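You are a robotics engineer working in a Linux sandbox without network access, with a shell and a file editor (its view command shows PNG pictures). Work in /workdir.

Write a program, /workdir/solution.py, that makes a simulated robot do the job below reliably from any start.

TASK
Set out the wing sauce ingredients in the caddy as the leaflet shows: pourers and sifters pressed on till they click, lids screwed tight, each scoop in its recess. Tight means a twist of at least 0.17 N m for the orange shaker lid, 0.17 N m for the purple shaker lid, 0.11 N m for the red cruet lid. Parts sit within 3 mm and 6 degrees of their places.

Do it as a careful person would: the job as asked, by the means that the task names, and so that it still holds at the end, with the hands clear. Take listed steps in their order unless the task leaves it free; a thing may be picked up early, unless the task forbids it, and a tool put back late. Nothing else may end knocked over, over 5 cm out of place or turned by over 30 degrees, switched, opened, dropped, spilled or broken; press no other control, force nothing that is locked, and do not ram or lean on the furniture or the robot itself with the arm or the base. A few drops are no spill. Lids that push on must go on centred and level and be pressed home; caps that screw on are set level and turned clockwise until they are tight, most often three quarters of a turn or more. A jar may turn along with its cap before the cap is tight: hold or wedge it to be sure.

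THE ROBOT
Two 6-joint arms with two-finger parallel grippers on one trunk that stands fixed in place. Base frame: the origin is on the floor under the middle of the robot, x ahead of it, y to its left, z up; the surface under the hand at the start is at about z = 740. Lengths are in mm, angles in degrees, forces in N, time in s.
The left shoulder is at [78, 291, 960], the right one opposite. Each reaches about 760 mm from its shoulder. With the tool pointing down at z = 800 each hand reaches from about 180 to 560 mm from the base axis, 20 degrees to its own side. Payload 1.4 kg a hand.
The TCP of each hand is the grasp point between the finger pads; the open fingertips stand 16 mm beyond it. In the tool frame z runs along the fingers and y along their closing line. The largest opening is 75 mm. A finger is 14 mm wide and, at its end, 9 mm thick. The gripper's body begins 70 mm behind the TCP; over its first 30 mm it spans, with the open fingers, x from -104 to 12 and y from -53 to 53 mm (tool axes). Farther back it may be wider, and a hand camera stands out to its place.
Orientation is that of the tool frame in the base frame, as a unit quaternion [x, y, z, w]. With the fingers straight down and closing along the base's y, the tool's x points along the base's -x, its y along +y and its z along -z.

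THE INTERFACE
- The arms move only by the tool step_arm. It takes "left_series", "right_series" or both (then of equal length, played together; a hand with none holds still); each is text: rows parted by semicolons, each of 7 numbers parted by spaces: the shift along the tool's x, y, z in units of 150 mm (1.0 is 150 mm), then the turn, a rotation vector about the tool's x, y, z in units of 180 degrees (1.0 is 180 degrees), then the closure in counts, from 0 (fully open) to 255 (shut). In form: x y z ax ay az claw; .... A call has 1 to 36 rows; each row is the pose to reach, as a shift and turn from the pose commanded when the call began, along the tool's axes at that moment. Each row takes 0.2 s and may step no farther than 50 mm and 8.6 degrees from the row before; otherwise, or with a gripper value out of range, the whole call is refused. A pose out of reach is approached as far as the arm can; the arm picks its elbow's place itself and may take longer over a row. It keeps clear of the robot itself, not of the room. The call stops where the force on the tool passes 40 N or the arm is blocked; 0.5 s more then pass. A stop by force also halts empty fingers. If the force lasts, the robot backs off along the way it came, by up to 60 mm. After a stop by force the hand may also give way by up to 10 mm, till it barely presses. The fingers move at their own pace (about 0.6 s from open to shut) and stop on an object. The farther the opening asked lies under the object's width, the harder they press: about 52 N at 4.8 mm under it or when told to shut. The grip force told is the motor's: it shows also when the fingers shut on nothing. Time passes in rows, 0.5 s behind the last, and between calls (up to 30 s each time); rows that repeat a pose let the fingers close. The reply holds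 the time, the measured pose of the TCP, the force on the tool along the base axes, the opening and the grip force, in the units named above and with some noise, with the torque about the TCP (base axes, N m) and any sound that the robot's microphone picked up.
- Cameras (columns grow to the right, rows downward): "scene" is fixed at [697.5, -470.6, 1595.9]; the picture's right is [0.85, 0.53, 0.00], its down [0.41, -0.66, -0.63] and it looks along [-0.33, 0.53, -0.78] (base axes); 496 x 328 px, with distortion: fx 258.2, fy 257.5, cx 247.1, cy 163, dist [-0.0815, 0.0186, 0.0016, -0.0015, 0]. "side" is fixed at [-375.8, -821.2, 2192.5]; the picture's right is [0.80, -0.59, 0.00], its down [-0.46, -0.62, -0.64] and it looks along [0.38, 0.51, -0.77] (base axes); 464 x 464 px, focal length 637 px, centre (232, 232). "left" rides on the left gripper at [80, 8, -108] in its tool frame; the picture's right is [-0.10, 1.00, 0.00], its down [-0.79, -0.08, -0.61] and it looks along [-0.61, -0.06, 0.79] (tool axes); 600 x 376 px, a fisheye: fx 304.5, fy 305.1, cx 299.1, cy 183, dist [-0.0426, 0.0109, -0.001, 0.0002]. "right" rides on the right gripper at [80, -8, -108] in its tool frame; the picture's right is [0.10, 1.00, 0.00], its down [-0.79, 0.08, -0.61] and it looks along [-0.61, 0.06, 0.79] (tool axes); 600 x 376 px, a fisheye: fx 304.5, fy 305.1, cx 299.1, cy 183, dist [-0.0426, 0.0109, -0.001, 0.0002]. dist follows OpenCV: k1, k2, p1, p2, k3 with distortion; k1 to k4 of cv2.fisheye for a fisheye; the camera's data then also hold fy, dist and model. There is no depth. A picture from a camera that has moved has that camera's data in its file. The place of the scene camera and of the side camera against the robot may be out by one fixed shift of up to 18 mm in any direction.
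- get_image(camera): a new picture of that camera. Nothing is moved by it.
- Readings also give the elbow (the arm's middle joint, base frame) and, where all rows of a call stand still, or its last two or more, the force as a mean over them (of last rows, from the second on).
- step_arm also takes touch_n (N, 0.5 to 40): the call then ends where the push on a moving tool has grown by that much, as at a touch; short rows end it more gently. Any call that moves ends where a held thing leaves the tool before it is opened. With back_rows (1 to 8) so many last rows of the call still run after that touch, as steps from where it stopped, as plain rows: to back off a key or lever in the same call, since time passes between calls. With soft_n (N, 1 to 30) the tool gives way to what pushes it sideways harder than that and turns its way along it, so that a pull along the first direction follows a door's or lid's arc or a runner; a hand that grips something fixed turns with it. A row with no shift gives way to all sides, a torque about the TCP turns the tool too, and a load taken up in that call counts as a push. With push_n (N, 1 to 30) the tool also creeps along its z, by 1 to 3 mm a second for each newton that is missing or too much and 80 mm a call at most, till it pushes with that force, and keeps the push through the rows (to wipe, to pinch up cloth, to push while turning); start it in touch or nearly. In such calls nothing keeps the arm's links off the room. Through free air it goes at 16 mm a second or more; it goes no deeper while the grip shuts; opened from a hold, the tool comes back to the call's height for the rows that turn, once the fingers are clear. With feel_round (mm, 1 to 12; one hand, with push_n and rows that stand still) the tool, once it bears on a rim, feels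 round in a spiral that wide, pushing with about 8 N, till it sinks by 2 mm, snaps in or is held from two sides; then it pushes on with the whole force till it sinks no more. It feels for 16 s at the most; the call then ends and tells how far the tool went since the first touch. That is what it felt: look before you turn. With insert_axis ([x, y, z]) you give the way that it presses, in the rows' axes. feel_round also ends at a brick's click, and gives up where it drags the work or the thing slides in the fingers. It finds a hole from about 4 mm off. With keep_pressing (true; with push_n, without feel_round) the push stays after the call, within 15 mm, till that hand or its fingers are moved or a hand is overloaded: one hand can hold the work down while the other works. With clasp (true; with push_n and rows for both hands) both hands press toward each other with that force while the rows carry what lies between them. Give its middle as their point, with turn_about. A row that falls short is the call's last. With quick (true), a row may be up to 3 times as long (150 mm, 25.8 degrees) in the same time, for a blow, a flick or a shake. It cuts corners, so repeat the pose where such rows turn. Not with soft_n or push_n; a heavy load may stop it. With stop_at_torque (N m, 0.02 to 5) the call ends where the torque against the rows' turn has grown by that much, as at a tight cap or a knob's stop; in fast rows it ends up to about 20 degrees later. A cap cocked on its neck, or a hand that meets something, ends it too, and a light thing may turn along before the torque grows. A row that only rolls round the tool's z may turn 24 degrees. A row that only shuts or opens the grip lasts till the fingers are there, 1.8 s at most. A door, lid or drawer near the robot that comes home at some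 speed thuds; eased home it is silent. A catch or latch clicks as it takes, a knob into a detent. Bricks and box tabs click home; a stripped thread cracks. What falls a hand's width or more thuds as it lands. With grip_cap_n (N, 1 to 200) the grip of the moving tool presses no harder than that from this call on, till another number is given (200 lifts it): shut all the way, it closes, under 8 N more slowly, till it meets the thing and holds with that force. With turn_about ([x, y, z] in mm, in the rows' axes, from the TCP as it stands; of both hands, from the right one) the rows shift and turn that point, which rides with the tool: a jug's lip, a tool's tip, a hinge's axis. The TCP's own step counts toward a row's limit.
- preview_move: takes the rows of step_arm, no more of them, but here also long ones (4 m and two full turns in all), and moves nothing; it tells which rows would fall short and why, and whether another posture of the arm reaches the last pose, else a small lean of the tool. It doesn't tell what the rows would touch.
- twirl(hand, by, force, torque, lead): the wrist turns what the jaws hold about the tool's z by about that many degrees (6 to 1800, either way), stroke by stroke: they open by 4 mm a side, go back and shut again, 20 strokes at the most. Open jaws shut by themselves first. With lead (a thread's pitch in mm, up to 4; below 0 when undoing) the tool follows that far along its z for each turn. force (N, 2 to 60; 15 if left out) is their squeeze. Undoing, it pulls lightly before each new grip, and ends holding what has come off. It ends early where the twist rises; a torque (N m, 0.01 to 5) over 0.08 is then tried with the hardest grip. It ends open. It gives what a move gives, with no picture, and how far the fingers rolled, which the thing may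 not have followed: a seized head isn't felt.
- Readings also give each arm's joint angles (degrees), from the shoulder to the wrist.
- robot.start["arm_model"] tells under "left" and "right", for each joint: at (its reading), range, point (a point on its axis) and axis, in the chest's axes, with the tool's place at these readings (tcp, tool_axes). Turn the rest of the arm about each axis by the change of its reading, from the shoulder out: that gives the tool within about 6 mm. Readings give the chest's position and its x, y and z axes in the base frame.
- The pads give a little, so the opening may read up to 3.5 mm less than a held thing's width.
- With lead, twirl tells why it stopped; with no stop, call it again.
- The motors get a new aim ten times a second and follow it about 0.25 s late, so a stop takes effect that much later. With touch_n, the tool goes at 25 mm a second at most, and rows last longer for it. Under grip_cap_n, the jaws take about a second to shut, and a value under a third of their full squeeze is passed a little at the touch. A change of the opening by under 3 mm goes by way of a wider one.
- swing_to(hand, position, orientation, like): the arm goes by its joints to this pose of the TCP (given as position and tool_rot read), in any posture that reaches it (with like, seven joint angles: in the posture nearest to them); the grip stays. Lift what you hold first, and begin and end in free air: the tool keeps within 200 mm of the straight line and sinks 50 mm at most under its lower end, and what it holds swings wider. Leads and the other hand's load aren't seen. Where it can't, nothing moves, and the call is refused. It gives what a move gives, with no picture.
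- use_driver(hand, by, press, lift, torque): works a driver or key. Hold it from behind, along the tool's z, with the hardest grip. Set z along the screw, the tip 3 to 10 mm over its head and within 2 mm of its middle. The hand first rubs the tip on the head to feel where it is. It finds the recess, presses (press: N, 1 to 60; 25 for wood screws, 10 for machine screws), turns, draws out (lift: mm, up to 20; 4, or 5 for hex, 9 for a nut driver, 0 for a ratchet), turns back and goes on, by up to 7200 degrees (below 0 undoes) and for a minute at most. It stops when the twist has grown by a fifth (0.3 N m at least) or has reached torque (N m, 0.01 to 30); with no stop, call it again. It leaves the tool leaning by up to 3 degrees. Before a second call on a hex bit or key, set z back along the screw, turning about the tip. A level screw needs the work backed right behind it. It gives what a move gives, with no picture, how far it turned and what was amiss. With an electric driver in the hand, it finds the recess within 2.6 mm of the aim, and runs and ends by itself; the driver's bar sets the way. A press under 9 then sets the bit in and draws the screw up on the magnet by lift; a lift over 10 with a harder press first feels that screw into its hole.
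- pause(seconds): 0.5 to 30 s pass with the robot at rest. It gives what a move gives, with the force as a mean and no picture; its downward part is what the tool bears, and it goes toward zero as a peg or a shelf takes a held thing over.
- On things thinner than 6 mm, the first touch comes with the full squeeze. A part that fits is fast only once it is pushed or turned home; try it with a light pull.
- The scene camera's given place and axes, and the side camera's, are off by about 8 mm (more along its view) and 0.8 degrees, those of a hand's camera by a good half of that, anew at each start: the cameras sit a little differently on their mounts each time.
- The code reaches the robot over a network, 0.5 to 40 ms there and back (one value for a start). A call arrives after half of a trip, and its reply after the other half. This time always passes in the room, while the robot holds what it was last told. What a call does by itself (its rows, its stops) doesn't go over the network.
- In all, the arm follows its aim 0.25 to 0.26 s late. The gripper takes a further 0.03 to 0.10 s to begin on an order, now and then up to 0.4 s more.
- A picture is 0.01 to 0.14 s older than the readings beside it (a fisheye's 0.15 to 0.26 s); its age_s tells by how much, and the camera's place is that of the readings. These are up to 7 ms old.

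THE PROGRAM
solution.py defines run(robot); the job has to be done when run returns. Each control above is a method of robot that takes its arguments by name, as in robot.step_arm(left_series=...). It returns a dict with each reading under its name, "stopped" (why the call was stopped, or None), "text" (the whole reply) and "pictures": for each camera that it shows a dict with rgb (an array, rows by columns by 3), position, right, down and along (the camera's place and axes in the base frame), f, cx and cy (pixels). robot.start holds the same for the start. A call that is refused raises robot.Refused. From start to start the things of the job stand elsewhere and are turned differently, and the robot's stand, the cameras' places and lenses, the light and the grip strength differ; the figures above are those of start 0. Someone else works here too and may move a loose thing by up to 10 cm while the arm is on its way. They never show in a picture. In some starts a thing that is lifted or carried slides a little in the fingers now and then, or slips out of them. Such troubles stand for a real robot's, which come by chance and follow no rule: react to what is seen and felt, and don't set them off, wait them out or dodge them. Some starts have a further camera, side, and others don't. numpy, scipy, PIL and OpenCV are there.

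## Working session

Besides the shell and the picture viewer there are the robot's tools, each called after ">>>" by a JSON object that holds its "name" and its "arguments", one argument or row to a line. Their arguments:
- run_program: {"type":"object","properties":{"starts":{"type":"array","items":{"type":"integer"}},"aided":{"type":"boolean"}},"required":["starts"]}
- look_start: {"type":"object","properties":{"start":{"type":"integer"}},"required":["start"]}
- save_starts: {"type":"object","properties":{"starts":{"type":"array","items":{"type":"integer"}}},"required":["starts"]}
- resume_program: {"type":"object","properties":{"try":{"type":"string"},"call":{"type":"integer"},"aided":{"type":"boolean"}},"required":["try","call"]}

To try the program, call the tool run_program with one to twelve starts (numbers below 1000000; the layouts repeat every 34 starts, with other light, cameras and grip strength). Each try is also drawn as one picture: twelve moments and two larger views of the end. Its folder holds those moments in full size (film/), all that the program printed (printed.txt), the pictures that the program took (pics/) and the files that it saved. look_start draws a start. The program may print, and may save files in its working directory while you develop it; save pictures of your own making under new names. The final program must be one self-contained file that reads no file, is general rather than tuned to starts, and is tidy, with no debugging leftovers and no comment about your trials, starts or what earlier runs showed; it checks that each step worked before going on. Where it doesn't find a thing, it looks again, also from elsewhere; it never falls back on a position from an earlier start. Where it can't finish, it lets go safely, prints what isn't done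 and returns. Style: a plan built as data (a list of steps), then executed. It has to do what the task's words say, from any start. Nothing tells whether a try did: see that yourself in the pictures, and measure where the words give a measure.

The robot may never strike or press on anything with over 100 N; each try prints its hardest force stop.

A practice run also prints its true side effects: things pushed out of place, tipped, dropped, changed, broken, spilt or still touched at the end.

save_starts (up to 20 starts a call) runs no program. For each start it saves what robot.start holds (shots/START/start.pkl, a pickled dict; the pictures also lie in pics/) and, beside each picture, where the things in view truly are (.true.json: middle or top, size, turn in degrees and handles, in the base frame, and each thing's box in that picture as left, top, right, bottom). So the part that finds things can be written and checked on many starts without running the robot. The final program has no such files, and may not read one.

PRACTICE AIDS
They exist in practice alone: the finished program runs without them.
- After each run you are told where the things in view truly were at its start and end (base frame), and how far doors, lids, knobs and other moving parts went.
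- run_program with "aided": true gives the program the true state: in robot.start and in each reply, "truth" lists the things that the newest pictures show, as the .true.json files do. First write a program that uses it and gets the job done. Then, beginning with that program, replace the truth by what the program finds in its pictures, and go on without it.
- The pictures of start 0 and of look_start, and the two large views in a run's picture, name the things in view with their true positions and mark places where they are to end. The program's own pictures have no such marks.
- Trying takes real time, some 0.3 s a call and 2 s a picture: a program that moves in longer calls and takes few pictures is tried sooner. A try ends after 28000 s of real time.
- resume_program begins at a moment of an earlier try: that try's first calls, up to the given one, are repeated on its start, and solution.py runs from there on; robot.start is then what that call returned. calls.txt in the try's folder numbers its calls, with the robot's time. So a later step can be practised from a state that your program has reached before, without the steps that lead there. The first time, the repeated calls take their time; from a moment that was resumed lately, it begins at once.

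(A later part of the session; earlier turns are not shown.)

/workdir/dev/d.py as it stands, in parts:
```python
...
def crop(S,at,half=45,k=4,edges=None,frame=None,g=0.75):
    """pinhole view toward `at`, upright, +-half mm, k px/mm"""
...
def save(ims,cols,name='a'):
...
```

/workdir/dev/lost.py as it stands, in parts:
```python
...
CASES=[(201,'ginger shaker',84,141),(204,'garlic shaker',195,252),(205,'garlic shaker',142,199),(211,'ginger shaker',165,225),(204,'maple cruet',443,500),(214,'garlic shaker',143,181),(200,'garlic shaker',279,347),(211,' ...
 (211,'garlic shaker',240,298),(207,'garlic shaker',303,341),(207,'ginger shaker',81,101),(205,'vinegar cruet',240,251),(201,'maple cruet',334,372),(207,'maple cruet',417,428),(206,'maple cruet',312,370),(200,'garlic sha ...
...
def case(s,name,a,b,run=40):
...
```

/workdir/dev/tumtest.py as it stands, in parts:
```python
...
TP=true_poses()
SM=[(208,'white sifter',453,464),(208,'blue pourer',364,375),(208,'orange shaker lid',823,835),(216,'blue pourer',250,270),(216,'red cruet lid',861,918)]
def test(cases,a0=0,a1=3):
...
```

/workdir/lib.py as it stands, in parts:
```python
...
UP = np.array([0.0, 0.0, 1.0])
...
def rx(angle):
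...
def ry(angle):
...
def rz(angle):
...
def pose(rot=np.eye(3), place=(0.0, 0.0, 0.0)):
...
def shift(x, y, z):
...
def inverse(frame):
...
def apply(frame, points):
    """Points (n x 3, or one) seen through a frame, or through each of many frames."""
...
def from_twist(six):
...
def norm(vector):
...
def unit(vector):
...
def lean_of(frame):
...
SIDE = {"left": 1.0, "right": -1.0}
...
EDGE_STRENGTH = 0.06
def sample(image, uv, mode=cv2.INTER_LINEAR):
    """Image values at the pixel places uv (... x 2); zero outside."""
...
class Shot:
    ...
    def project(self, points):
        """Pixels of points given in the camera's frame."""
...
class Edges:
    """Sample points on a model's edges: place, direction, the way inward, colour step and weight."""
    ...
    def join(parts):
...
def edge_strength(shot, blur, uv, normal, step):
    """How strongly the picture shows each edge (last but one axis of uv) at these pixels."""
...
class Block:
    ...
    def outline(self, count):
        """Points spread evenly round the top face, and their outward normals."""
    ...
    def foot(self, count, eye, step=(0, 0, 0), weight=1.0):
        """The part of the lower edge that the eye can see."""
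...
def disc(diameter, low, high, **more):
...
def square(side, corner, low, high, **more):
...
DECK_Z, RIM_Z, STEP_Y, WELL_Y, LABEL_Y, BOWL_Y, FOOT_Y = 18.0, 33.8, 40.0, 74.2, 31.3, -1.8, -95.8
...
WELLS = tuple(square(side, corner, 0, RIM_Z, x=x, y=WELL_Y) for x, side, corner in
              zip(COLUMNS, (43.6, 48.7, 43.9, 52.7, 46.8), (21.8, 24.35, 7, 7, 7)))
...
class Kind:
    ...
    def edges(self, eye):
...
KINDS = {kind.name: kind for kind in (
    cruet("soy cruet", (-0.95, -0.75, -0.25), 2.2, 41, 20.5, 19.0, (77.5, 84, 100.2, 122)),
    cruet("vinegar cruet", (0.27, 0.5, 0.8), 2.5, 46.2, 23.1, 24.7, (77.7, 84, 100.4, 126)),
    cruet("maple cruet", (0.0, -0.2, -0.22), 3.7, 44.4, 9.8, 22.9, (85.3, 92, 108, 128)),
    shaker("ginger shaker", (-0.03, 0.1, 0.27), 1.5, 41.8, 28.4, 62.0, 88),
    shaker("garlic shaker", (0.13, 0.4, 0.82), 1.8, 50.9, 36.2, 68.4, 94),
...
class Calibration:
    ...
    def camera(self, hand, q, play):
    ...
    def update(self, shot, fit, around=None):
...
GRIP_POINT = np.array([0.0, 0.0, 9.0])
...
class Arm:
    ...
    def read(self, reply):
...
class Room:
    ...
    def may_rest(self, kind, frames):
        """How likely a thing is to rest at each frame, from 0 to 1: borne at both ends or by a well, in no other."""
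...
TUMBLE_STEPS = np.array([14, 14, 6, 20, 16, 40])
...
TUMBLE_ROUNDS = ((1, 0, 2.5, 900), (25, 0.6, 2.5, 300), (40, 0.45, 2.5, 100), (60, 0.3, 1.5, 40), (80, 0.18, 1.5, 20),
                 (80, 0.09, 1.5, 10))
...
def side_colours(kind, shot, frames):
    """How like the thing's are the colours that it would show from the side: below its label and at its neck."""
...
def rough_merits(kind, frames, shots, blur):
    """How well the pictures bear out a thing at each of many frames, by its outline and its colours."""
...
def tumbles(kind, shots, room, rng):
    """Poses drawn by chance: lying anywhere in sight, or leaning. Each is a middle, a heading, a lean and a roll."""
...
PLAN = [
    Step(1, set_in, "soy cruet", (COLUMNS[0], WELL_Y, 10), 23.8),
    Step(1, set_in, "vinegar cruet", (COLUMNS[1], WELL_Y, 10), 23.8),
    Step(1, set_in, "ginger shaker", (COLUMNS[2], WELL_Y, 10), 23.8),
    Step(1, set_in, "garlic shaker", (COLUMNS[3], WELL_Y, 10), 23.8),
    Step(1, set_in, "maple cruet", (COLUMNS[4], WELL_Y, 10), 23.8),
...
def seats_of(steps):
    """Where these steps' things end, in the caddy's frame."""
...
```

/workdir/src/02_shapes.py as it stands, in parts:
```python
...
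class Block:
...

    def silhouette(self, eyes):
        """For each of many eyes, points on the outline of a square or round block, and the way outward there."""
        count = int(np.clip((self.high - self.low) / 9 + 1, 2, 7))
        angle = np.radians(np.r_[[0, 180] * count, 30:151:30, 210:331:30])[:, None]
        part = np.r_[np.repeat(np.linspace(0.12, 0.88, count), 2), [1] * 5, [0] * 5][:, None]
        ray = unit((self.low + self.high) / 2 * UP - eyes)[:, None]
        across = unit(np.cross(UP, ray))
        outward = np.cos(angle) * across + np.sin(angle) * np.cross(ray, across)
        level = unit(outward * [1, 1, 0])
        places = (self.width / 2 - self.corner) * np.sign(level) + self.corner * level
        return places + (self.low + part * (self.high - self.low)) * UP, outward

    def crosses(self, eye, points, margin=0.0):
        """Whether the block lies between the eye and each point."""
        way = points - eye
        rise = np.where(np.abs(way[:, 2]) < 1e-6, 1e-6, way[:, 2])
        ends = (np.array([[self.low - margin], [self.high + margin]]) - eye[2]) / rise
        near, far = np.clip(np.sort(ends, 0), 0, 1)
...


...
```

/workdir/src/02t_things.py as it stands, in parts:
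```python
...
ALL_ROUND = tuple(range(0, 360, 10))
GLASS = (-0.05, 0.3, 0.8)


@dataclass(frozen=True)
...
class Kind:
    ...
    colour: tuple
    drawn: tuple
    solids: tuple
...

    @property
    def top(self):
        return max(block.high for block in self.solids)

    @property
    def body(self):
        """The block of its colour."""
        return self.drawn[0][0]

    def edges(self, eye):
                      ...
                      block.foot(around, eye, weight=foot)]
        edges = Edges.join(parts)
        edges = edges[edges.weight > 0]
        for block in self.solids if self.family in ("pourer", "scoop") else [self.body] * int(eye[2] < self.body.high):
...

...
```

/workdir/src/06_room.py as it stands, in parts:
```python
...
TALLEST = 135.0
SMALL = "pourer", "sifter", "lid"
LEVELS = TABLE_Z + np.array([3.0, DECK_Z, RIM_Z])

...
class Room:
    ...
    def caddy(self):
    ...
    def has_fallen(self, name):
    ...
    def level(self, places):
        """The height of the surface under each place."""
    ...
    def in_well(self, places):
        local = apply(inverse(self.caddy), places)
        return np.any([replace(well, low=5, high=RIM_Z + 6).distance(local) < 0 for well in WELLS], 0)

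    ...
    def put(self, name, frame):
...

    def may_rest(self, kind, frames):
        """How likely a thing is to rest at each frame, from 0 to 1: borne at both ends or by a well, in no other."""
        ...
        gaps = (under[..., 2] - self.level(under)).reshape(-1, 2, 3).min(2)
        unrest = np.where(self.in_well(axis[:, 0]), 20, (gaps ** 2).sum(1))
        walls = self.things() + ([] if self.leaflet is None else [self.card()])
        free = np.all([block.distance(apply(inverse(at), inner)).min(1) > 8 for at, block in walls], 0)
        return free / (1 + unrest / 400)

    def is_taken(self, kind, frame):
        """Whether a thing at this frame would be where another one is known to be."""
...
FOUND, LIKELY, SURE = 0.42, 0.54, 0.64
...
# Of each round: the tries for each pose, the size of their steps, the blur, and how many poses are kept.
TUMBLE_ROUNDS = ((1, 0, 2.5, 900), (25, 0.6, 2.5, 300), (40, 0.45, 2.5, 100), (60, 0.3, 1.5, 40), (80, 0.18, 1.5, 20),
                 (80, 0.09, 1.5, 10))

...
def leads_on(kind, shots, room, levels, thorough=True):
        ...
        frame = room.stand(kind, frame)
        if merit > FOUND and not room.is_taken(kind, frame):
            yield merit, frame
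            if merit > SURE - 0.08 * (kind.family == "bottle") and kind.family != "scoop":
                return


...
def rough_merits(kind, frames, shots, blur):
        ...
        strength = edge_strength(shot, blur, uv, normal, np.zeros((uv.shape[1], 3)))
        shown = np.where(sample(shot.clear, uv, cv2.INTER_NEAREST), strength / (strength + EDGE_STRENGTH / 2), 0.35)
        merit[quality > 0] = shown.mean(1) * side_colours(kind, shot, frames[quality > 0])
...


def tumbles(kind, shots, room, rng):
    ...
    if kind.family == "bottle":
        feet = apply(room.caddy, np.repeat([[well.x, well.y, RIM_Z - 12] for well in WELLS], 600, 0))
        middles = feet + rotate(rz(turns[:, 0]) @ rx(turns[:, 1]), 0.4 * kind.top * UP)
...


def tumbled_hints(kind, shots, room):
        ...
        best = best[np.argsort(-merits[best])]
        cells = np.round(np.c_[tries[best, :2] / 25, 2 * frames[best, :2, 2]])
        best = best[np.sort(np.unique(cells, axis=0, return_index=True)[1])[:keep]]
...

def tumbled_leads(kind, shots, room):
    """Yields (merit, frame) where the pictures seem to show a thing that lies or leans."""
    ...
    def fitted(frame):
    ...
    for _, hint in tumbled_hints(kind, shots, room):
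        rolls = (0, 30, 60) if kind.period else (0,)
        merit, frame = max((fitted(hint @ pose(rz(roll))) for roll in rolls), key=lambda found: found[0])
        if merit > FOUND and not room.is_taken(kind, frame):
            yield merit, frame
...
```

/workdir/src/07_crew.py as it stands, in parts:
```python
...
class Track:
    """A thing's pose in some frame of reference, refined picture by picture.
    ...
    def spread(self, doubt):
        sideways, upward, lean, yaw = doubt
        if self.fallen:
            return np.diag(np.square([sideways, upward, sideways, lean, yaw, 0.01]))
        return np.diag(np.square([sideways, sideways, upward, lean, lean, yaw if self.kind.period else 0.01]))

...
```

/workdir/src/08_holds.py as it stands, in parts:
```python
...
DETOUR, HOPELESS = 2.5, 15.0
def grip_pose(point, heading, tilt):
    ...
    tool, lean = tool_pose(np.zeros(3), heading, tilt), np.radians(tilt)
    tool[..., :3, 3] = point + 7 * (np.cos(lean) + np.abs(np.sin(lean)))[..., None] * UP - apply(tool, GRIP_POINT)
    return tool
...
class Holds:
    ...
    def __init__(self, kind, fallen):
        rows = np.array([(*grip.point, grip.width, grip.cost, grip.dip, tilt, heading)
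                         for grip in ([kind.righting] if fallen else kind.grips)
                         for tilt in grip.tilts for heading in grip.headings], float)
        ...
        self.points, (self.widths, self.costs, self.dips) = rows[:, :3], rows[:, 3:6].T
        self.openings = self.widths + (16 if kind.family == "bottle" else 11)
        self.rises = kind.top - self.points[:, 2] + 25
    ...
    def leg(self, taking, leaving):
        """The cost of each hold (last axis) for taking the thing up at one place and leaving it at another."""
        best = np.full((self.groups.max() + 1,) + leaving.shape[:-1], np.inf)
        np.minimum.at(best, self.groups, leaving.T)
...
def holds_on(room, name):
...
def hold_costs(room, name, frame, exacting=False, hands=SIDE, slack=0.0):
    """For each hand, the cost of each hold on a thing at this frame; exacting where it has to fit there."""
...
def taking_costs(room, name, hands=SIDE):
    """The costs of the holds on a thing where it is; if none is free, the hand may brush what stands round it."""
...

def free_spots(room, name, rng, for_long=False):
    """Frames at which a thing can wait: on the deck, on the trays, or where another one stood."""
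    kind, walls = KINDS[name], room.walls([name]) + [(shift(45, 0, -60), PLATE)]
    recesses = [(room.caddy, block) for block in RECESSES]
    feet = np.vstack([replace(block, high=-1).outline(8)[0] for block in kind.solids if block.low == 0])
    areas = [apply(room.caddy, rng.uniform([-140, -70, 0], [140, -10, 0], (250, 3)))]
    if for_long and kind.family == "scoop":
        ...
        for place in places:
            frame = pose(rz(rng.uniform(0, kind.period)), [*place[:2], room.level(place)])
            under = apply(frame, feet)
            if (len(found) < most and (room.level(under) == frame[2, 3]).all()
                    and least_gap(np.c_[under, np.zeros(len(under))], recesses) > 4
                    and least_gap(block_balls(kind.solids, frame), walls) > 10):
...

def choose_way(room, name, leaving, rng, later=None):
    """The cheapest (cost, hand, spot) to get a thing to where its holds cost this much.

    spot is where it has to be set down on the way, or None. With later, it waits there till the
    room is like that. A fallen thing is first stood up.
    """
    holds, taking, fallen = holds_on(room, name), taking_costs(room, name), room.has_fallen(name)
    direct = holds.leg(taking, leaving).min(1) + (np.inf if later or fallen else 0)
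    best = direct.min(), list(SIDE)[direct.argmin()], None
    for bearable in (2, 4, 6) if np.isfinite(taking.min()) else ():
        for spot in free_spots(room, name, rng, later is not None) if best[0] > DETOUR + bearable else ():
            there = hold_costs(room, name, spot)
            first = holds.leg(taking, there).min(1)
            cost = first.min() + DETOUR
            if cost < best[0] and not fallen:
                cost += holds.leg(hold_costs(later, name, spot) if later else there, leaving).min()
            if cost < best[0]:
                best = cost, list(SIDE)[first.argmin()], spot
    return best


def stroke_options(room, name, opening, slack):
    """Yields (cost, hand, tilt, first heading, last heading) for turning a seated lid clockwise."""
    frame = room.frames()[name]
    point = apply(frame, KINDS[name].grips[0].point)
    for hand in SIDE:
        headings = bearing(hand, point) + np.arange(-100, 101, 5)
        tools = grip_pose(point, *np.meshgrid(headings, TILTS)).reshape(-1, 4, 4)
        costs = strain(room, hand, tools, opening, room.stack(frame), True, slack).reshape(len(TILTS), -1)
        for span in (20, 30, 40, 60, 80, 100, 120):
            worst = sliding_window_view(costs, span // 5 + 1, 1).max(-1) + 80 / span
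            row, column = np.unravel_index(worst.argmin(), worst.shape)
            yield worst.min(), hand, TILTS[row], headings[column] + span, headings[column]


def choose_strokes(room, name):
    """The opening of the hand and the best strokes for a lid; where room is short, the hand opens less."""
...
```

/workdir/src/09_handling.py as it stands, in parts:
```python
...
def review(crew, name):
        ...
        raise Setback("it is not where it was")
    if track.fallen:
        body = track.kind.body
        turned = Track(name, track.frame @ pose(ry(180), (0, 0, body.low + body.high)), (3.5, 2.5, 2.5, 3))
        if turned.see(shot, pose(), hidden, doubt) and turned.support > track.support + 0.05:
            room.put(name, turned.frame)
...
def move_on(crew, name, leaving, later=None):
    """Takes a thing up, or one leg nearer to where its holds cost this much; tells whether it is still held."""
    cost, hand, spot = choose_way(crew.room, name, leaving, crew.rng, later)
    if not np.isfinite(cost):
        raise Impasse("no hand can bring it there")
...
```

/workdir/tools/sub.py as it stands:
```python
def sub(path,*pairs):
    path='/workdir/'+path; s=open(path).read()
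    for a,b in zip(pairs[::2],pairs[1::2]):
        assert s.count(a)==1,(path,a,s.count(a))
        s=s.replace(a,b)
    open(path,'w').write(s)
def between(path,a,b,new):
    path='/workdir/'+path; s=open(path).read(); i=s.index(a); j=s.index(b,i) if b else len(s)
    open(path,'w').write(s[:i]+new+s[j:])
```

```bash
cd /workdir && cat > dev/tumdbg.py <<'E'
exec(open('/workdir/dev/tumtest.py').read())
def dbg(i,a0=0,a1=3):
    s,name,a,b=CASES[i]
    crew,shots,centre,tilt=case(s,name,a,b); room=crew.room; kind=KINDS[name]; shots=shots[a0:a1]; T=TP[s,a]; T=T[1] if isinstance(T,tuple) else T
    ends=np.array([[0,0,0],[0,0,kind.top]]); err=lambda F: norm(apply(F,ends)-apply(T,ends)).max(-1)
    print(s,name,'true rough %.2f %.2f rest %.2f'%(rough_merits(kind,T[None],shots,2.5)[0],rough_merits(kind,T[None],shots,1.5)[0],room.may_rest(kind,T[None])[0]))
    rng = np.random.default_rng(0); states = tumbles(kind, shots, room, rng); o=[]
    for count, spread, blur, keep in TUMBLE_ROUNDS:
        tries = states[:, None] + spread * TUMBLE_STEPS * rng.standard_normal((len(states), count, 6))
        tries[:, 0] = states
        tries = tries.reshape(-1, 6)
        frames = pose(rz(tries[:, 3]) @ rx(tries[:, 4]) @ rz(tries[:, 5]), tries[:, :3]) @ shift(0, 0, -0.4 * kind.top)
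        merits = np.concatenate([room.may_rest(kind, part) * rough_merits(kind, part, shots, blur) for part in np.array_split(frames, 1 + len(frames) // 4000)])
        best = merits.reshape(-1, count).argmax(1) + count * np.arange(len(states))
        best = best[np.argsort(-merits[best])]
        cells = np.round(np.c_[tries[best, :2] / CELL, CA * frames[best, :2, 2]])
        best = best[np.sort(np.unique(cells, axis=0, return_index=True)[1])[:keep]]
        states = tries[best]; e=err(frames[best]); k=e.argmin(); o.append('n%d #%d e%.0f m%.2f/%.2f'%(len(tries),k,e[k],merits[best][k],merits[best][0]))
    print('   ',' | '.join(o))
    print('   ',[(apply(inverse(room.caddy),F[:3,3]).round().tolist(),round(m,2),round(lean_of(F))) for m,F in zip(merits[best][:4],frames[best])], 'true at',apply(inverse(room.caddy),T[:3,3]).round(),flush=True)
CELL,CA=25,2
E
./p2 <<'E'
exec(open('/workdir/dev/tumdbg.py').read())
for i in (0,1,2,6,15,12)[PART::2]: dbg(i)
E
```

```text
201 ginger shaker true rough 0.45 0.45 rest 0.93
    n44148 #17 e17 m0.41/0.53 | n22500 #3 e15 m0.45/0.54 | n12000 #5 e20 m0.47/0.54 | n6000 #29 e17 m0.37/0.51 | n3200 #9 e24 m0.44/0.52 | n1600 #9 e23 m0.45/0.53
    [([45.0, 162.0, 25.0], np.float64(0.53), 93), ([174.0, 194.0, 19.0], np.float64(0.51), 83), ([-278.0, 88.0, 24.0], np.float64(0.51), 82), ([64.0, 90.0, 67.0], np.float64(0.51), 114)] true at [-234.   70.   29.]
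205 garlic shaker true rough 0.43 0.44 rest 0.99
    n41580 #15 e14 m0.39/0.48 | n22500 #8 e22 m0.42/0.48 | n12000 #7 e23 m0.44/0.50 | n6000 #8 e17 m0.42/0.47 | n3200 #6 e14 m0.45/0.49 | n1600 #4 e16 m0.47/0.49
    [([-86.0, 192.0, 26.0], np.float64(0.49), 87), ([-74.0, 180.0, 30.0], np.float64(0.48), 91), ([-247.0, -56.0, 33.0], np.float64(0.47), 91), ([60.0, 165.0, 29.0], np.float64(0.47), 94)] true at [-219.  -28.   31.]
200 garlic shaker true rough 0.55 0.54 rest 0.95
    n39840 #0 e20 m0.46/0.46 | n22500 #3 e22 m0.44/0.48 | n12000 #0 e16 m0.49/0.49 | n6000 #0 e23 m0.48/0.48 | n3200 #0 e26 m0.50/0.50 | n1600 #0 e27 m0.54/0.54
    [([-73.0, 94.0, 33.0], np.float64(0.54), 33), ([70.0, 219.0, 28.0], np.float64(0.48), 91), ([-69.0, 67.0, 64.0], np.float64(0.46), 96), ([-75.0, 86.0, 38.0], np.float64(0.45), 122)] true at [-55.  75.  40.]
204 garlic shaker true rough 0.48 0.45 rest 0.94
    n42576 #6 e12 m0.42/0.49 | n22500 #0 e9 m0.50/0.50 | n12000 #3 e9 m0.49/0.54 | n6000 #0 e11 m0.49/0.49 | n3200 #0 e14 m0.50/0.50 | n1600 #0 e12 m0.53/0.53
    [([-90.0, 149.0, 26.0], np.float64(0.53), 90), ([-294.0, 74.0, 33.0], np.float64(0.5), 91), ([-286.0, 71.0, 32.0], np.float64(0.48), 89), ([9.0, 244.0, 30.0], np.float64(0.46), 92)] true at [-87. 150.  30.]
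200 garlic shaker true rough 0.65 0.63 rest 0.68
    n42336 #2 e19 m0.47/0.49 | n22500 #1 e12 m0.58/0.63 | n12000 #1 e12 m0.58/0.63 | n6000 #1 e11 m0.56/0.59 | n3200 #0 e18 m0.61/0.61 | n1600 #0 e18 m0.62/0.62
    [([-29.0, 34.0, 45.0], np.float64(0.62), 89), ([-115.0, 0.0, 44.0], np.float64(0.5), 86), ([-9.0, 25.0, 44.0], np.float64(0.47), 85), ([-48.0, 56.0, 19.0], np.float64(0.42), 48)] true at [-35.  35.  62.]
201 maple cruet true rough 0.14 0.14 rest 1.00
    n33144 #153 e9 m0.27/0.44 | n22500 #218 e9 m0.27/0.44 | n12000 #69 e23 m0.33/0.44 | n6000 #38 e20 m0.33/0.43 | n3200 #9 e170 m0.39/0.45 | n1600 #5 e228 m0.41/0.45
    [([135.0, 17.0, 62.0], np.float64(0.45), 96), ([13.0, 24.0, 44.0], np.float64(0.44), 73), ([147.0, 19.0, 52.0], np.float64(0.43), 84), ([6.0, 54.0, 40.0], np.float64(0.43), 76)] true at [-142.  211.   24.]
```

```bash
cd /workdir && cat >> dev/tumdbg.py <<'E'
def sil2(self, eyes, mode):
    count = int(np.clip((self.high - self.low) / 8 + 1, 2, 8)); around = 20 if self.width > 36 and self.high - self.low > 30 else 12
    ray = unit((self.low + self.high) / 2 * UP - eyes)[:, None]
    across = unit(np.cross(UP, ray)) * np.tile([[1], [-1]], (count, 1))
    limbs = (self.width / 2 - self.corner) * np.sign(across) + self.corner * across + np.repeat(self.low + np.linspace(0.1, 0.9, count) * (self.high - self.low), 2)[:, None] * UP
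    rim, normal = self.outline(around)
    facing = (ray * normal).sum(-1) < 0
    up = ray[..., 2] < 0
    if mode == 0: shown = [facing != up, facing == up]
    else: shown = [facing | up, facing | ~up]
    out = np.cross(np.cross(UP, normal), ray)
    return (np.concatenate([limbs, rim + 0 * ray, rim - (self.high - self.low) * UP + 0 * ray], 1), np.concatenate([across, out, out], 1),
            np.concatenate([np.ones(limbs.shape[:2]), *shown], 1))
MODE=0; SATP=2
def rough_merits(kind, frames, shots, blur):
    merits, qualities = np.zeros((2, len(shots), len(frames)))
    for shot, merit, quality in zip(shots, merits, qualities):
        quality[:] = shot.quality(frames[:, :3, 3])
        views = inverse(shot.camera) @ frames[quality > 0]
        blocks = [block for block, _, sides, _ in kind.drawn if sides]
        outlines = [sil2(block, inverse(views)[:, :3, 3], MODE) for block in blocks]
        places, outward, weight = (np.concatenate(column, 1) for column in zip(*outlines))
        uv = shot.project(apply(views, places))
        normal = unit(shot.project(apply(views, places + outward)) - uv)
        strength = edge_strength(shot, blur, uv, normal, np.zeros((uv.shape[1], 3)))
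        shown = np.where(sample(shot.clear, uv, cv2.INTER_NEAREST), strength / (strength + EDGE_STRENGTH / SATP), 0.35)
        merit[quality > 0] = (shown * weight).sum(1) / weight.sum(1) * side_colours(kind, shot, frames[quality > 0])
    return (qualities * merits ** 2).sum(0) / ((qualities * np.maximum(merits, 0.2)).sum(0) + 0.1)
def local(i,a0=0,a1=3):
    """optimum of the score near the truth"""
    s,name,a,b=CASES[i]
    crew,shots,centre,tilt=case(s,name,a,b); room=crew.room; kind=KINDS[name]; shots=shots[a0:a1]; T=TP[s,a]; T=T[1] if isinstance(T,tuple) else T
    ends=np.array([[0,0,0],[0,0,kind.top]]); err=lambda F: norm(apply(F,ends)-apply(T,ends)).max(-1); o=[]
    for mode,satp,blurs in VAR:
        globals().update(MODE=mode,SATP=satp); rng=np.random.default_rng(1); M=shift(0,0,0.4*kind.top)
        F=T@M@from_twist(rng.standard_normal((40,6))*[6,6,6,10,10,30])@inverse(M)
        for sp,blur in zip((0.6,0.4,0.25,0.15,0.08),blurs):
            tr=F[:,None]@M@from_twist(sp*rng.standard_normal((len(F),50,6))*[10,10,10,16,16,40])@inverse(M); tr[:,0]=F
            m=(room.may_rest(kind,tr.reshape(-1,4,4))*rough_merits(kind,tr.reshape(-1,4,4),shots,blur)).reshape(len(F),-1); F=tr[np.arange(len(F)),m.argmax(1)]; m=m.max(1); k=np.argsort(-m)[:max(8,len(F)//2)]; F,m=F[k],m[k]
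        o.append('%.2f e%2.0f (true %.2f)'%(m[0],err(F[0]),rough_merits(kind,T[None],shots,blur)[0]))
    print(s,name[:5],' | '.join(o),flush=True)
VAR=[(0,2,(2.5,2.5,1.5,1.5,1.5)),(1,2,(2.5,2.5,1.5,1.5,1.5)),(0,2,(2.5,1.5,1.5,.7,.7)),(0,4,(2.5,1.5,1.5,.7,.7)),(1,4,(2.5,1.5,1.5,.7,.7))]
E
./p2 <<'E'
exec(open('/workdir/dev/tumdbg.py').read())
for i in (0,1,2,6,15,8,9,10,5,13)[PART::2]: local(i)
E
```

```text
201 ginge 0.49 e11 (true 0.46) | 0.47 e 9 (true 0.45) | 0.44 e10 (true 0.44) | 0.54 e10 (true 0.52) | 0.52 e 8 (true 0.50)
205 garli 0.49 e12 (true 0.45) | 0.48 e11 (true 0.44) | 0.44 e 7 (true 0.43) | 0.53 e 4 (true 0.53) | 0.52 e11 (true 0.50)
200 garli 0.56 e 1 (true 0.57) | 0.54 e 2 (true 0.56) | 0.52 e 6 (true 0.53) | 0.60 e 2 (true 0.61) | 0.59 e 4 (true 0.60)
207 garli 0.56 e 8 (true 0.54) | 0.54 e 9 (true 0.50) | 0.52 e 2 (true 0.52) | 0.60 e 1 (true 0.61) | 0.59 e 9 (true 0.57)
214 garli 0.57 e17 (true 0.57) | 0.53 e17 (true 0.53) | 0.53 e 3 (true 0.56) | 0.60 e 8 (true 0.63) | 0.56 e 5 (true 0.59)
204 garli 0.53 e 6 (true 0.48) | 0.50 e10 (true 0.46) | 0.49 e 6 (true 0.47) | 0.57 e12 (true 0.55) | 0.55 e 6 (true 0.51)
200 garli 0.61 e 8 (true 0.63) | 0.58 e18 (true 0.56) | 0.55 e 9 (true 0.59) | 0.63 e18 (true 0.68) | 0.61 e15 (true 0.61)
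211 garli 0.51 e14 (true 0.46) | 0.48 e 4 (true 0.44) | 0.46 e13 (true 0.41) | 0.55 e11 (true 0.50) | 0.54 e 4 (true 0.48)
207 ginge 0.56 e 4 (true 0.54) | 0.53 e14 (true 0.49) | 0.52 e 3 (true 0.48) | 0.59 e 3 (true 0.56) | 0.55 e 3 (true 0.51)
207 maple 0.60 e 4 (true 0.54) | 0.57 e 6 (true 0.52) | 0.54 e 5 (true 0.51) | 0.63 e 4 (true 0.58) | 0.60 e 6 (true 0.56)
```

```bash
cd /workdir && PYTHONPATH=$PYTHONPATH:/workdir/tools python3 - <<'E'
from sub import sub, between
between('src/02_shapes.py','    def silhouette(self','    def crosses','''    def silhouette(self, eyes):
        """For each of many far eyes, points on the outline of a square or round block, and the way across it there."""
        length, ray = self.high - self.low, unit((self.low + self.high) / 2 * UP - eyes)[:, None]
        heights = np.repeat(self.low + length * np.linspace(0.1, 0.9, int(np.clip(length / 8 + 1, 2, 8))), 2)[:, None]
        across = unit(np.cross(UP, ray)) * np.resize([1, -1], heights.shape)
        limbs = (self.width / 2 - self.corner) * np.sign(across) + self.corner * across + heights * UP
        places, normal = self.outline(20 if length > 30 else 12)
        ends = places - length * UP * ((ray * normal).sum(-1, keepdims=True) * ray[..., 2:] > 0)
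        return np.concatenate([limbs, ends], 1), np.concatenate([across, np.cross(np.cross(UP, normal), ray)], 1)

''')
sub('src/06_room.py',"strength / (strength + EDGE_STRENGTH / 2), 0.35)","strength / (strength + EDGE_STRENGTH / 4), 0.4)",
"""((1, 0, 2.5, 900), (25, 0.6, 2.5, 300), (40, 0.45, 2.5, 100), (60, 0.3, 1.5, 40), (80, 0.18, 1.5, 20),
                 (80, 0.09, 1.5, 10))""","""((1, 0, 2.5, 900), (25, 0.6, 2.5, 300), (40, 0.4, 1.5, 100), (60, 0.25, 1.5, 50), (80, 0.15, 0.7, 25),
                 (100, 0.08, 0.7, 12))""",
"tries[best, :2] / 25, 2 * frames[best, :2, 2]]","tries[best, :2] / 20, 3 * frames[best, :2, 2]]")
E
./p2 <<'E'
exec(open('/workdir/dev/tumtest.py').read()); test((CASES+SM)[PART::2])
E
```

```text
201 ginge 90 q [0.  0.7 0.5] t6+21 TUM 0.47 d1 l85 a2 | 0.45 d5 l87 a2 | 0.43 d368 l96 a154   STAND 
205 garli 90 q [0.  0.  0.7] t5+19 TUM    STAND 
204 maple 90 q [0.8 0.6 0.9] t5+20 TUM 0.55 d2 l90 a2   STAND 
200 garli 100 q [1.2 1.  1. ] t6+23 TUM 0.45 d8 l88 a12 | 0.45 d3 l85 a15   STAND 
211 garli 90 q [0.8 0.8 0. ] t5+23 TUM 0.50 d5 l91 a2   STAND 
207 ginge 90 q [0.6 0.  0.8] t5+22 TUM 0.46 d4 l89 a6   STAND 
201 maple 90 q [0.  0.3 0. ] t6+22 TUM    STAND 
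206 maple 0 q [0.7 0.  0. ] t9+16 TUM    STAND 0.53 d5 l0 a1
208 white 180 q [0.  1.  0.6] t1+11 TUM 0.73 d2 l0 a-1 | 0.71 d1 l0 a-1 | 0.70 d3 l0 a-1   STAND 0.78 d2 l0 a-1
208 orang 14 q [0.  0.8 0.6] t3+9 TUM 0.54 d6 l68 a-1 | 0.52 d8 l0 a-1 | 0.52 d10 l76 a-1   STAND 0.58 d5 l0 a-1
216 red c None q [0.7 0.  0.8] t2+8 TUM 0.51 d5 l92 a-1 | 0.51 d5 l90 a-1   STAND 
204 garli 90 q [0.7 0.  0.6] t6+20 TUM 0.49 d5 l87 a3 | 0.48 d6 l94 a8   STAND 
211 ginge 122 q [0. 0. 0.] t5+17 TUM    STAND 
214 garli 52 q [1.  0.8 0.9] t7+28 TUM 0.62 d2 l53 a0 | 0.49 d4 l51 a5 | 0.48 d11 l88 a39   STAND 
211 vineg 104 q [1.1 0.  1.1] t4+12 TUM 0.69 d1 l105 a0   STAND 
207 garli 90 q [0.6 0.8 0.9] t6+28 TUM 0.61 d7 l93 a1 | 0.58 d4 l94 a3 | 0.56 d3 l93 a2   STAND 
205 vineg 90 q [0.  0.  1.1] t4+11 TUM 0.65 d1 l91 a0   STAND 
207 maple 90 q [0.5 0.5 0.6] t7+21 TUM 0.50 d4 l90 a1   STAND 
200 garli 33 q [1.  0.  0.9] t5+28 TUM    STAND 
208 blue  90 q [0.  0.8 0. ] t4+9 TUM 0.59 d3 l79 a-1 | 0.49 d1 l91 a-1   STAND 
216 blue  113 q [0. 0. 0.] t3+9 TUM 0.46 d14 l62 a-1   STAND 0.47 d7 l0 a-1
```

```bash
cd /workdir && PYTHONPATH=$PYTHONPATH:/workdir/tools python3 - <<'E'
from sub import sub, between
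sub('src/06_room.py',"unrest = np.where(self.in_well(axis[:, 0]), 20, (gaps ** 2).sum(1))","unrest = np.where(self.in_well(axis[:, 0] - 8 * UP), 20, (gaps ** 2).sum(1))",
"replace(well, low=5, high=RIM_Z + 6)","replace(well, high=RIM_Z + 6)",
"""[[well.x, well.y, RIM_Z - 12] for well in WELLS], 600, 0))""","""[[well.x, well.y, RIM_Z] for well in WELLS], 600, 0))
        feet = feet + rng.uniform([-8, -8, -22], [8, 8, 8], feet.shape)""")
E
./p2 <<'E'
exec(open('/workdir/dev/tumtest.py').read()); test([CASES[15],CASES[5]][PART::2]); test((CASES+SM)[PART::2],3,6)
E
```

```text
200 garli 33 q [1.  0.  0.9] t6+29 TUM 0.57 d4 l32 a1 | 0.53 d3 l30 a2 | 0.44 d9 l27 a19   STAND 
201 ginge 90 q [0. 0. 0.] t5+19 TUM 0.43 d428 l92 a26   STAND 
205 garli 90 q [0.6 0.5 0. ] t5+24 TUM    STAND 
204 maple 90 q [0.8 0.9 0. ] t9+20 TUM 0.50 d2 l91 a1   STAND 
200 garli 100 q [1.  0.8 0.9] t8+29 TUM 0.48 d4 l95 a4   STAND 
211 garli 90 q [0.7 1.  0. ] t9+33 TUM 0.58 d5 l92 a1   STAND 
207 ginge 90 q [1.  0.  0.8] t8+32 TUM 0.58 d6 l88 a1 | 0.50 d9 l92 a5 | 0.44 d2 l64 a27   STAND 
201 maple 90 q [0.  0.  0.5] t6+21 TUM 0.62 d3 l90 a0   STAND 
206 maple 0 q [0.  0.7 0.4] t6+15 TUM    STAND 0.52 d5 l0 a1
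216 red c None q [0.  0.  0.8] t2+6 TUM 0.50 d6 l104 a-1 | 0.48 d8 l118 a-1 | 0.48 d13 l65 a-1   STAND 0.49 d1 l0 a-1
214 garli 52 q [1.  0.8 0.9] t9+28 TUM 0.47 d17 l45 a9   STAND 
204 garli 90 q [0.5 0.4 0. ] t6+25 TUM 0.54 d5 l91 a1 | 0.54 d3 l91 a2   STAND 
211 ginge 122 q [0.  0.  0.4] t7+27 TUM    STAND 
214 garli 52 q [1.  0.6 0. ] t6+24 TUM 0.43 d31 l0 a53 | 0.43 d32 l0 a53   STAND 
211 vineg 104 q [1.  0.9 0.6] t4+15 TUM    STAND 
207 garli 90 q [0.7 0.9 0. ] t8+30 TUM 0.57 d6 l97 a6 | 0.56 d5 l96 a5 | 0.52 d4 l90 a2   STAND 
200 garli 33 q [0.  0.6 0.9] t7+28 TUM 0.46 d3 l36 a4   STAND 
216 blue  113 q [0.5 0.6 0.9] t4+13 TUM 0.48 d14 l80 a-1 | 0.46 d3 l0 a-1 | 0.44 d15 l71 a-1   STAND 0.49 d8 l0 a-1
```

```bash
cd /workdir && PYTHONPATH=$PYTHONPATH:/workdir/tools python3 - <<'E'
from sub import sub, between
sub('src/06_room.py',"def may_rest(self, kind, frames):","def may_rest(self, kind, frames, slack):",
"return free / (1 + unrest / 400)","return free / (1 + unrest / slack ** 2)",
"room.may_rest(kind, part) *","room.may_rest(kind, part, 24 * blur) *",
"self.in_well(axis[:, 0] - 8 * UP), 20,","self.in_well(axis[:, 0] - 8 * UP), 10,")
E
./p2 <<'E'
exec(open('/workdir/dev/tumtest.py').read()); test([CASES[7],CASES[2],CASES[6],CASES[5]][PART::2],3,6)
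if PART==0:
  ims=[]
  for (s,name,a,b),sl in ((SM[3],slice(3,6)),(SM[1],slice(0,3)),(SM[4],slice(0,3)),(SM[2],slice(0,3))):
    crew,shots,centre,tilt=case(s,name,a,b); kind=KINDS[name]; shots=shots[sl]
    if centre is None: centre=apply(crew.room.caddy,[7,-415,12])
    L=sorted(tumbled_leads(kind,shots,crew.room),key=lambda l:-l[0]); F=L[0][1]
    for S in sorted(shots,key=lambda S:-S.quality(centre[None])[0])[:2]:
        ims+=[crop(S,centre,36,4),crop(S,centre,36,4,kind.edges(apply(inverse(F),S.camera[:3,3])),F)]
  save(ims,4)
E
```

```text
211 vineg 104 q [1.  0.9 0.6] t3+10 TUM 0.68 d3 l105 a0   STAND 
200 garli 100 q [1.  0.8 0.9] t5+26 TUM 0.52 d4 l101 a1 | 0.43 d3 l85 a15 | 0.43 d2 l86 a13   STAND 
205 garli 90 q [0.6 0.5 0. ] t4+18 TUM 0.43 d10 l107 a41   STAND 
214 garli 52 q [1.  0.6 0. ] t6+20 TUM 0.43 d30 l0 a53   STAND 
```

View /workdir/view/a.png

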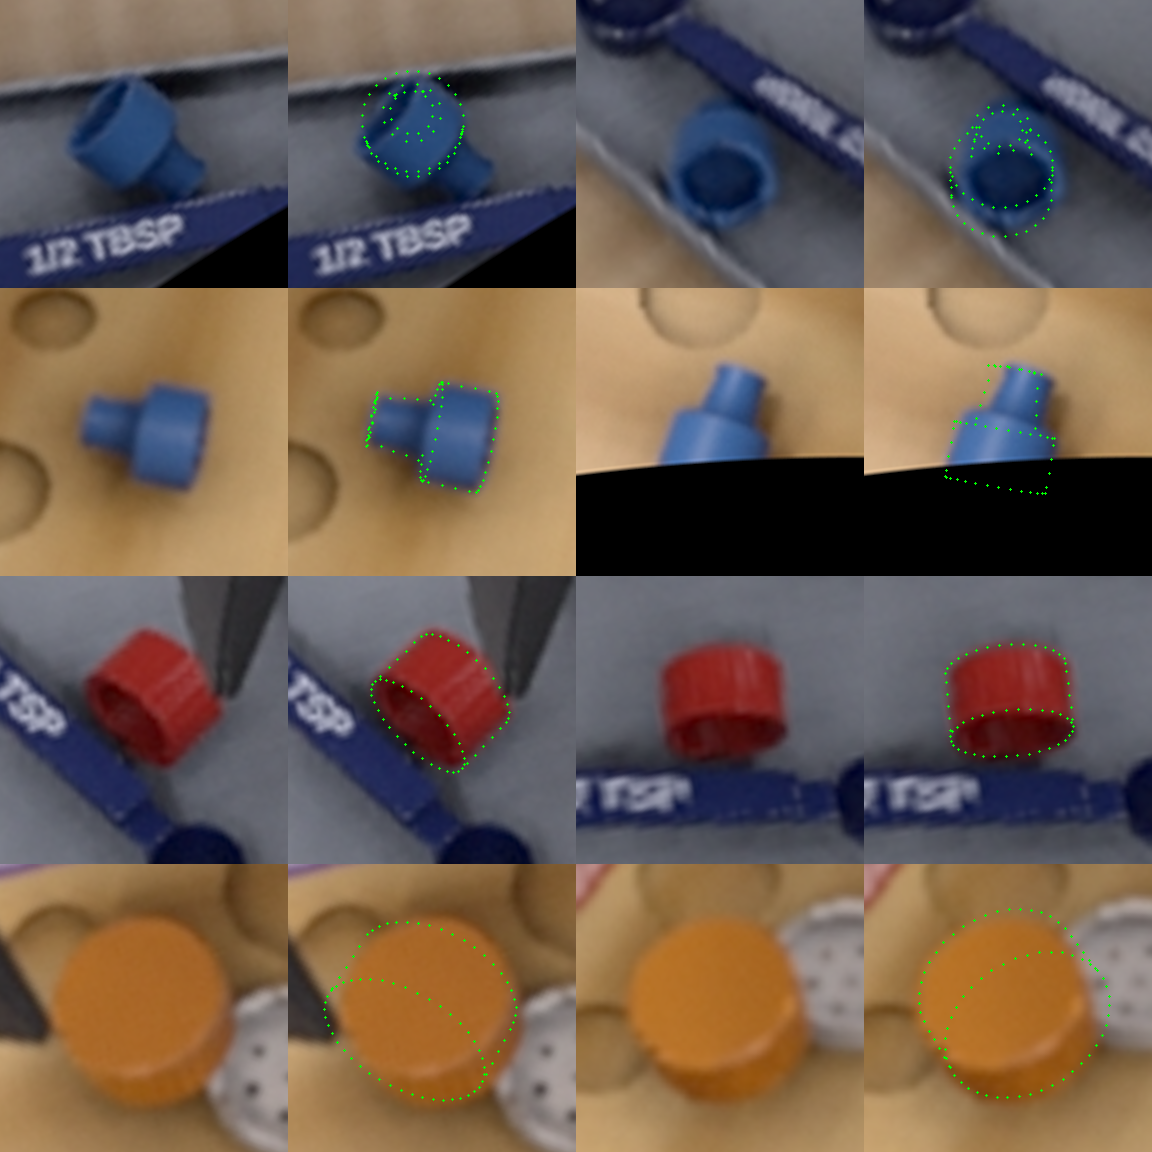

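```bash
cd /workdir && PYTHONPATH=$PYTHONPATH:/workdir/tools python3 - <<'E'
from sub import sub, between
sub('src/06_room.py',".min(1) > 8 for at, block in walls]",".min(1) > 2 for at, block in walls]",
'SMALL = "pourer", "sifter", "lid"\n','',
'''        rolls = (0, 30, 60) if kind.period else (0,)
        merit, frame = max((fitted(hint @ pose(rz(roll))) for roll in rolls), key=lambda found: found[0])
''','''        turns = pose(rz([0, 30, 60])) if kind.period else [pose(), kind.flip]
        merit, frame = max((fitted(hint @ turned) for turned in turns), key=lambda found: found[0])
''',
'''        if merit > FOUND and not room.is_taken(kind, frame):
            yield merit, frame


def fresh''','''        if merit > FOUND and lean_of(frame) < 135 and not room.is_taken(kind, frame):
            yield merit, frame


def fresh''')
sub('src/02t_things.py',"GLASS = (-0.05, 0.3, 0.8)\n",'GLASS = (-0.05, 0.3, 0.8)\nSMALL = "pourer", "sifter", "lid"\n',
'''        edges = Edges.join(parts)
        edges = edges[edges.weight > 0]''','''        if self.family in SMALL and eye[2] < -0.2 * norm(eye):
            parts.append(disc(self.body.width - 5.5, -1, 0).rim(28))
        edges = Edges.join(parts)
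        edges = edges[edges.weight > 0]''',
'''    @property
    def hull(self):''','''    @property
    def flip(self):
        """The turn that swaps the ends of its body."""
        return pose(ry(180), (self.body.low + self.body.high) * UP)

    @property
    def hull(self):''')
sub('src/09_handling.py','''    if track.fallen:
        body = track.kind.body
        turned = Track(name, track.frame @ pose(ry(180), (0, 0, body.low + body.high)), (3.5, 2.5, 2.5, 3))
''','''    if track.fallen:
        turned = Track(name, track.frame @ track.kind.flip, (3.5, 2.5, 2.5, 3))
''')
sub('src/07_crew.py','''        if self.fallen:
            return np.diag(np.square([sideways, upward, sideways, lean, yaw, 0.01]))
''','''        if self.fallen:
            upward, lean = sideways, max(lean, yaw)
''')
sub('src/08_holds.py',"7 * (np.cos(lean) + np.abs(np.sin(lean)))[..., None] * UP - apply(tool, GRIP_POINT)","np.multiply.outer(7 * np.abs([np.cos(lean), np.sin(lean)]).sum(0), UP) - apply(tool, GRIP_POINT)" if 0 else "7 * np.abs([np.cos(lean), np.sin(lean)]).sum(0)[..., None] * UP - apply(tool, GRIP_POINT)",
"for grip in ([kind.righting] if fallen else kind.grips)","for grip in (kind.righting if fallen else kind.grips)",
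'self.openings = self.widths + (16 if kind.family == "bottle" else 11)','self.openings = np.minimum(self.widths + (16 if kind.family == "bottle" else 11), 75)',
"best = np.full((self.groups.max() + 1,) + leaving.shape[:-1], np.inf)","best = np.full((self.groups.max() + 1,) + leaving.T.shape[1:], np.inf)",
'''def free_spots(room, name, rng, for_long=False):
    """Frames at which a thing can wait: on the deck, on the trays, or where another one stood."""''','''def free_spots(room, name, rng, for_long=False, lean=0):
    """Frames of this lean at which a thing can wait: on the deck, on the trays, or where another one stood."""''',
"    feet = np.vstack([replace(block, high=-1).outline(8)[0] for block in kind.solids if block.low == 0])\n","    feet = kind.hull if lean else kind.hull[kind.hull[:, 2] == 0]\n",
'''            frame = pose(rz(rng.uniform(0, kind.period)), [*place[:2], room.level(place)])
            under = apply(frame, feet)
            if (len(found) < most and (room.level(under) == frame[2, 3]).all()
''','''            rot, level = rz(rng.uniform(0, 360)) @ rx(lean) @ rz(rng.choice([0, 45])), room.level(place)
            frame = pose(rot, [*place[:2], level - (feet @ rot[2]).min()])
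            under = apply(frame, feet) * [1, 1, 0] + (level - 1) * UP
            if (len(found) < most and (room.level(under) == level).all()
''')
between('src/08_holds.py','def choose_way(','def stroke_options','''def choose_way(room, name, leaving, rng, later=None):
    """The cheapest (cost, hand, spot) to get a thing to where its holds cost this much.

    spot is where it has to be set down on the way, or None. With later, it waits there till the room is like that.
    """
    holds, taking, fallen = holds_on(room, name), taking_costs(room, name), room.has_fallen(name)
    direct = holds.leg(taking, leaving).min(1) + (np.inf if later else 0)
    best = direct.min(), list(SIDE)[direct.argmin()], None
    for bearable in (2, 4, 6) if np.isfinite(taking.min()) else ():
        for spot in free_spots(room, name, rng, later is not None, 90 * fallen) if best[0] > DETOUR + bearable else ():
            there = hold_costs(room, name, spot)
            first = holds.leg(taking, there).min(1)
            cost = first.min() + DETOUR
            if cost < best[0]:
                cost += holds.leg(hold_costs(later, name, spot) if later else there, leaving).min()
            if cost < best[0]:
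                best = cost, list(SIDE)[first.argmin()], spot
    return best


def choose_righting(room, name, rng):
    """The cheapest (cost, hand, spot) to stand a fallen thing up, or to lay it where that can be done.

    A small thing is let go at a slant, from which it drops onto its foot.
    """
    leans = (0, 0) if KINDS[name].family == "bottle" else (20, 32)
    spots = [spot for lean in leans for spot in free_spots(room, name, rng, lean=lean)]
    there = np.array([hold_costs(room, name, spot) for spot in spots])
    cost, hand, spot = choose_way(room, name, there.min(0), rng)
    if spot is None:
        costs = holds_on(room, name).leg(taking_costs(room, name), there)[:, list(SIDE).index(hand)]
        spot = spots[costs.min(1).argmin()]
    return cost, hand, spot


''')
sub('src/09_handling.py','''    cost, hand, spot = choose_way(crew.room, name, leaving, crew.rng, later)
''','''    if crew.room.has_fallen(name):
        cost, hand, spot = choose_righting(crew.room, name, crew.rng)
    else:
        cost, hand, spot = choose_way(crew.room, name, leaving, crew.rng, later)
''')
E
./p2 <<'E'
exec(open('/workdir/dev/tumtest.py').read())
if PART==0: test([SM[3]],3,6); test([SM[1],SM[4],SM[2],SM[0]]); test([SM[4]],3,6)
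else:
  for (s,name,a,b) in CASES:
    crew,shots,centre,tilt=case(s,name,a,b); room=crew.room; T=TP[s,a]; T=T[1] if isinstance(T,tuple) else T
    room.put(name,T); t=time.process_time(); tk=taking_costs(room,name).min(1)
    if room.has_fallen(name): c,h,spot=choose_righting(room,name,crew.rng)
    else: c,h,spot=choose_way(room,name,hold_costs(room,name,room.caddy@seats_of(PLAN)[name]),crew.rng)
    print(s,name,tilt,'at',centre.round(),'head',T[:2,2].round(1),'taking',tk.round(1),'way %.1f'%c,h,None if spot is None else (spot[:3,3].round(),round(lean_of(spot))),'t%.0f'%(time.process_time()-t),flush=True)
E
```

```text
216 blue  113 q [0.5 0.6 0.9] t3+19 TUM 0.55 d1 l115 a-1 | 0.52 d4 l93 a-1 | 0.49 d12 l91 a-1   STAND 0.49 d8 l0 a-1
208 blue  90 q [0.  0.8 0. ] t3+13 TUM 0.60 d1 l89 a-1 | 0.59 d1 l79 a-1 | 0.45 d3 l94 a-1   STAND 
216 red c None q [0.7 0.  0.8] t2+12 TUM 0.50 d7 l91 a-1   STAND 
208 orang 14 q [0.  0.8 0.6] t3+13 TUM 0.58 d3 l65 a-1 | 0.52 d8 l78 a-1 | 0.51 d10 l78 a-1   STAND 0.58 d5 l0 a-1
208 white 180 q [0.  1.  0.6] t1+12 TUM 0.71 d1 l0 a-1 | 0.71 d3 l0 a-1 | 0.69 d2 l0 a-1   STAND 0.78 d2 l0 a-1
216 red c None q [0.  0.  0.8] t3+7 TUM 0.52 d10 l62 a-1 | 0.52 d9 l92 a-1 | 0.50 d5 l98 a-1   STAND 0.49 d1 l0 a-1
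201 ginger shaker 90 at [494. 426. 769.] head [0.5 0.9] taking [0.4 inf] way 4.9 left (array([357.,  88., 784.]), 90) t13
204 garlic shaker 90 at [569. 246. 771.] head [1. 0.] taking [inf inf] way inf left (array([315.,  55., 758.]), 0) t6
205 garlic shaker 90 at [460. 287. 769.] head [-0.2  1. ] taking [0.7 inf] way 1.8 left (array([448., -37., 758.]), 0) t6
211 ginger shaker 122 at [543. 155. 775.] head [0.9 0. ] taking [0.1 inf] way 4.9 left (array([338., 220., 779.]), 90) t13
204 maple cruet 90 at [529. 245. 762.] head [-0.3 -0.9] taking [0.6 inf] way 4.9 left (array([323.,  53., 780.]), 90) t12
214 garlic shaker 52 at [419. 134. 797.] head [ 0.  -0.8] taking [0.3 0.3] way 0.8 left (array([ 395., -174.,  744.]), 0) t6
200 garlic shaker 100 at [364. 172. 791.] head [-0.4  0.9] taking [2. 2.] way 3.0 left (array([269., 478., 744.]), 0) t6
211 vinegar cruet 104 at [385. 211. 786.] head [-0.9 -0.3] taking [0.2 0.4] way 2.0 left (array([306., 360., 744.]), 0) t22
211 garlic shaker 90 at [362. 202. 783.] head [-1. -0.] taking [0.1 0.5] way 1.8 right (array([ 443., -214.,  744.]), 0) t5
207 garlic shaker 90 at [486. 394. 769.] head [-0.2 -1. ] taking [0.3 inf] way 3.1 left (array([377., 334., 744.]), 0) t7
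207 ginger shaker 90 at [453.  76. 795.] head [-0.3 -1. ] taking [0.4 0.2] way 1.8 right (array([ 391., -212.,  744.]), 0) t11
205 vinegar cruet 90 at [413. 161. 782.] head [-1.  0.] taking [0.1 0.5] way 1.5 left (array([352., 230., 744.]), 0) t18
201 maple cruet 90 at [614. 360. 762.] head [0. 1.] taking [inf inf] way inf left (array([343.,  36., 758.]), 0) t8
207 maple cruet 90 at [610. 323. 766.] head [0.9 0.4] taking [0.2 inf] way 5.1 left (array([514., 306., 766.]), 90) t12
206 maple cruet 0 at [501. 108. 804.] head [-0.  0.] taking [0.1 0.3] way 0.4 left None t0
200 garlic shaker 33 at [417. 172. 817.] head [-0.2  0.5] taking [0.8 1.8] way 3.0 left None t0
```

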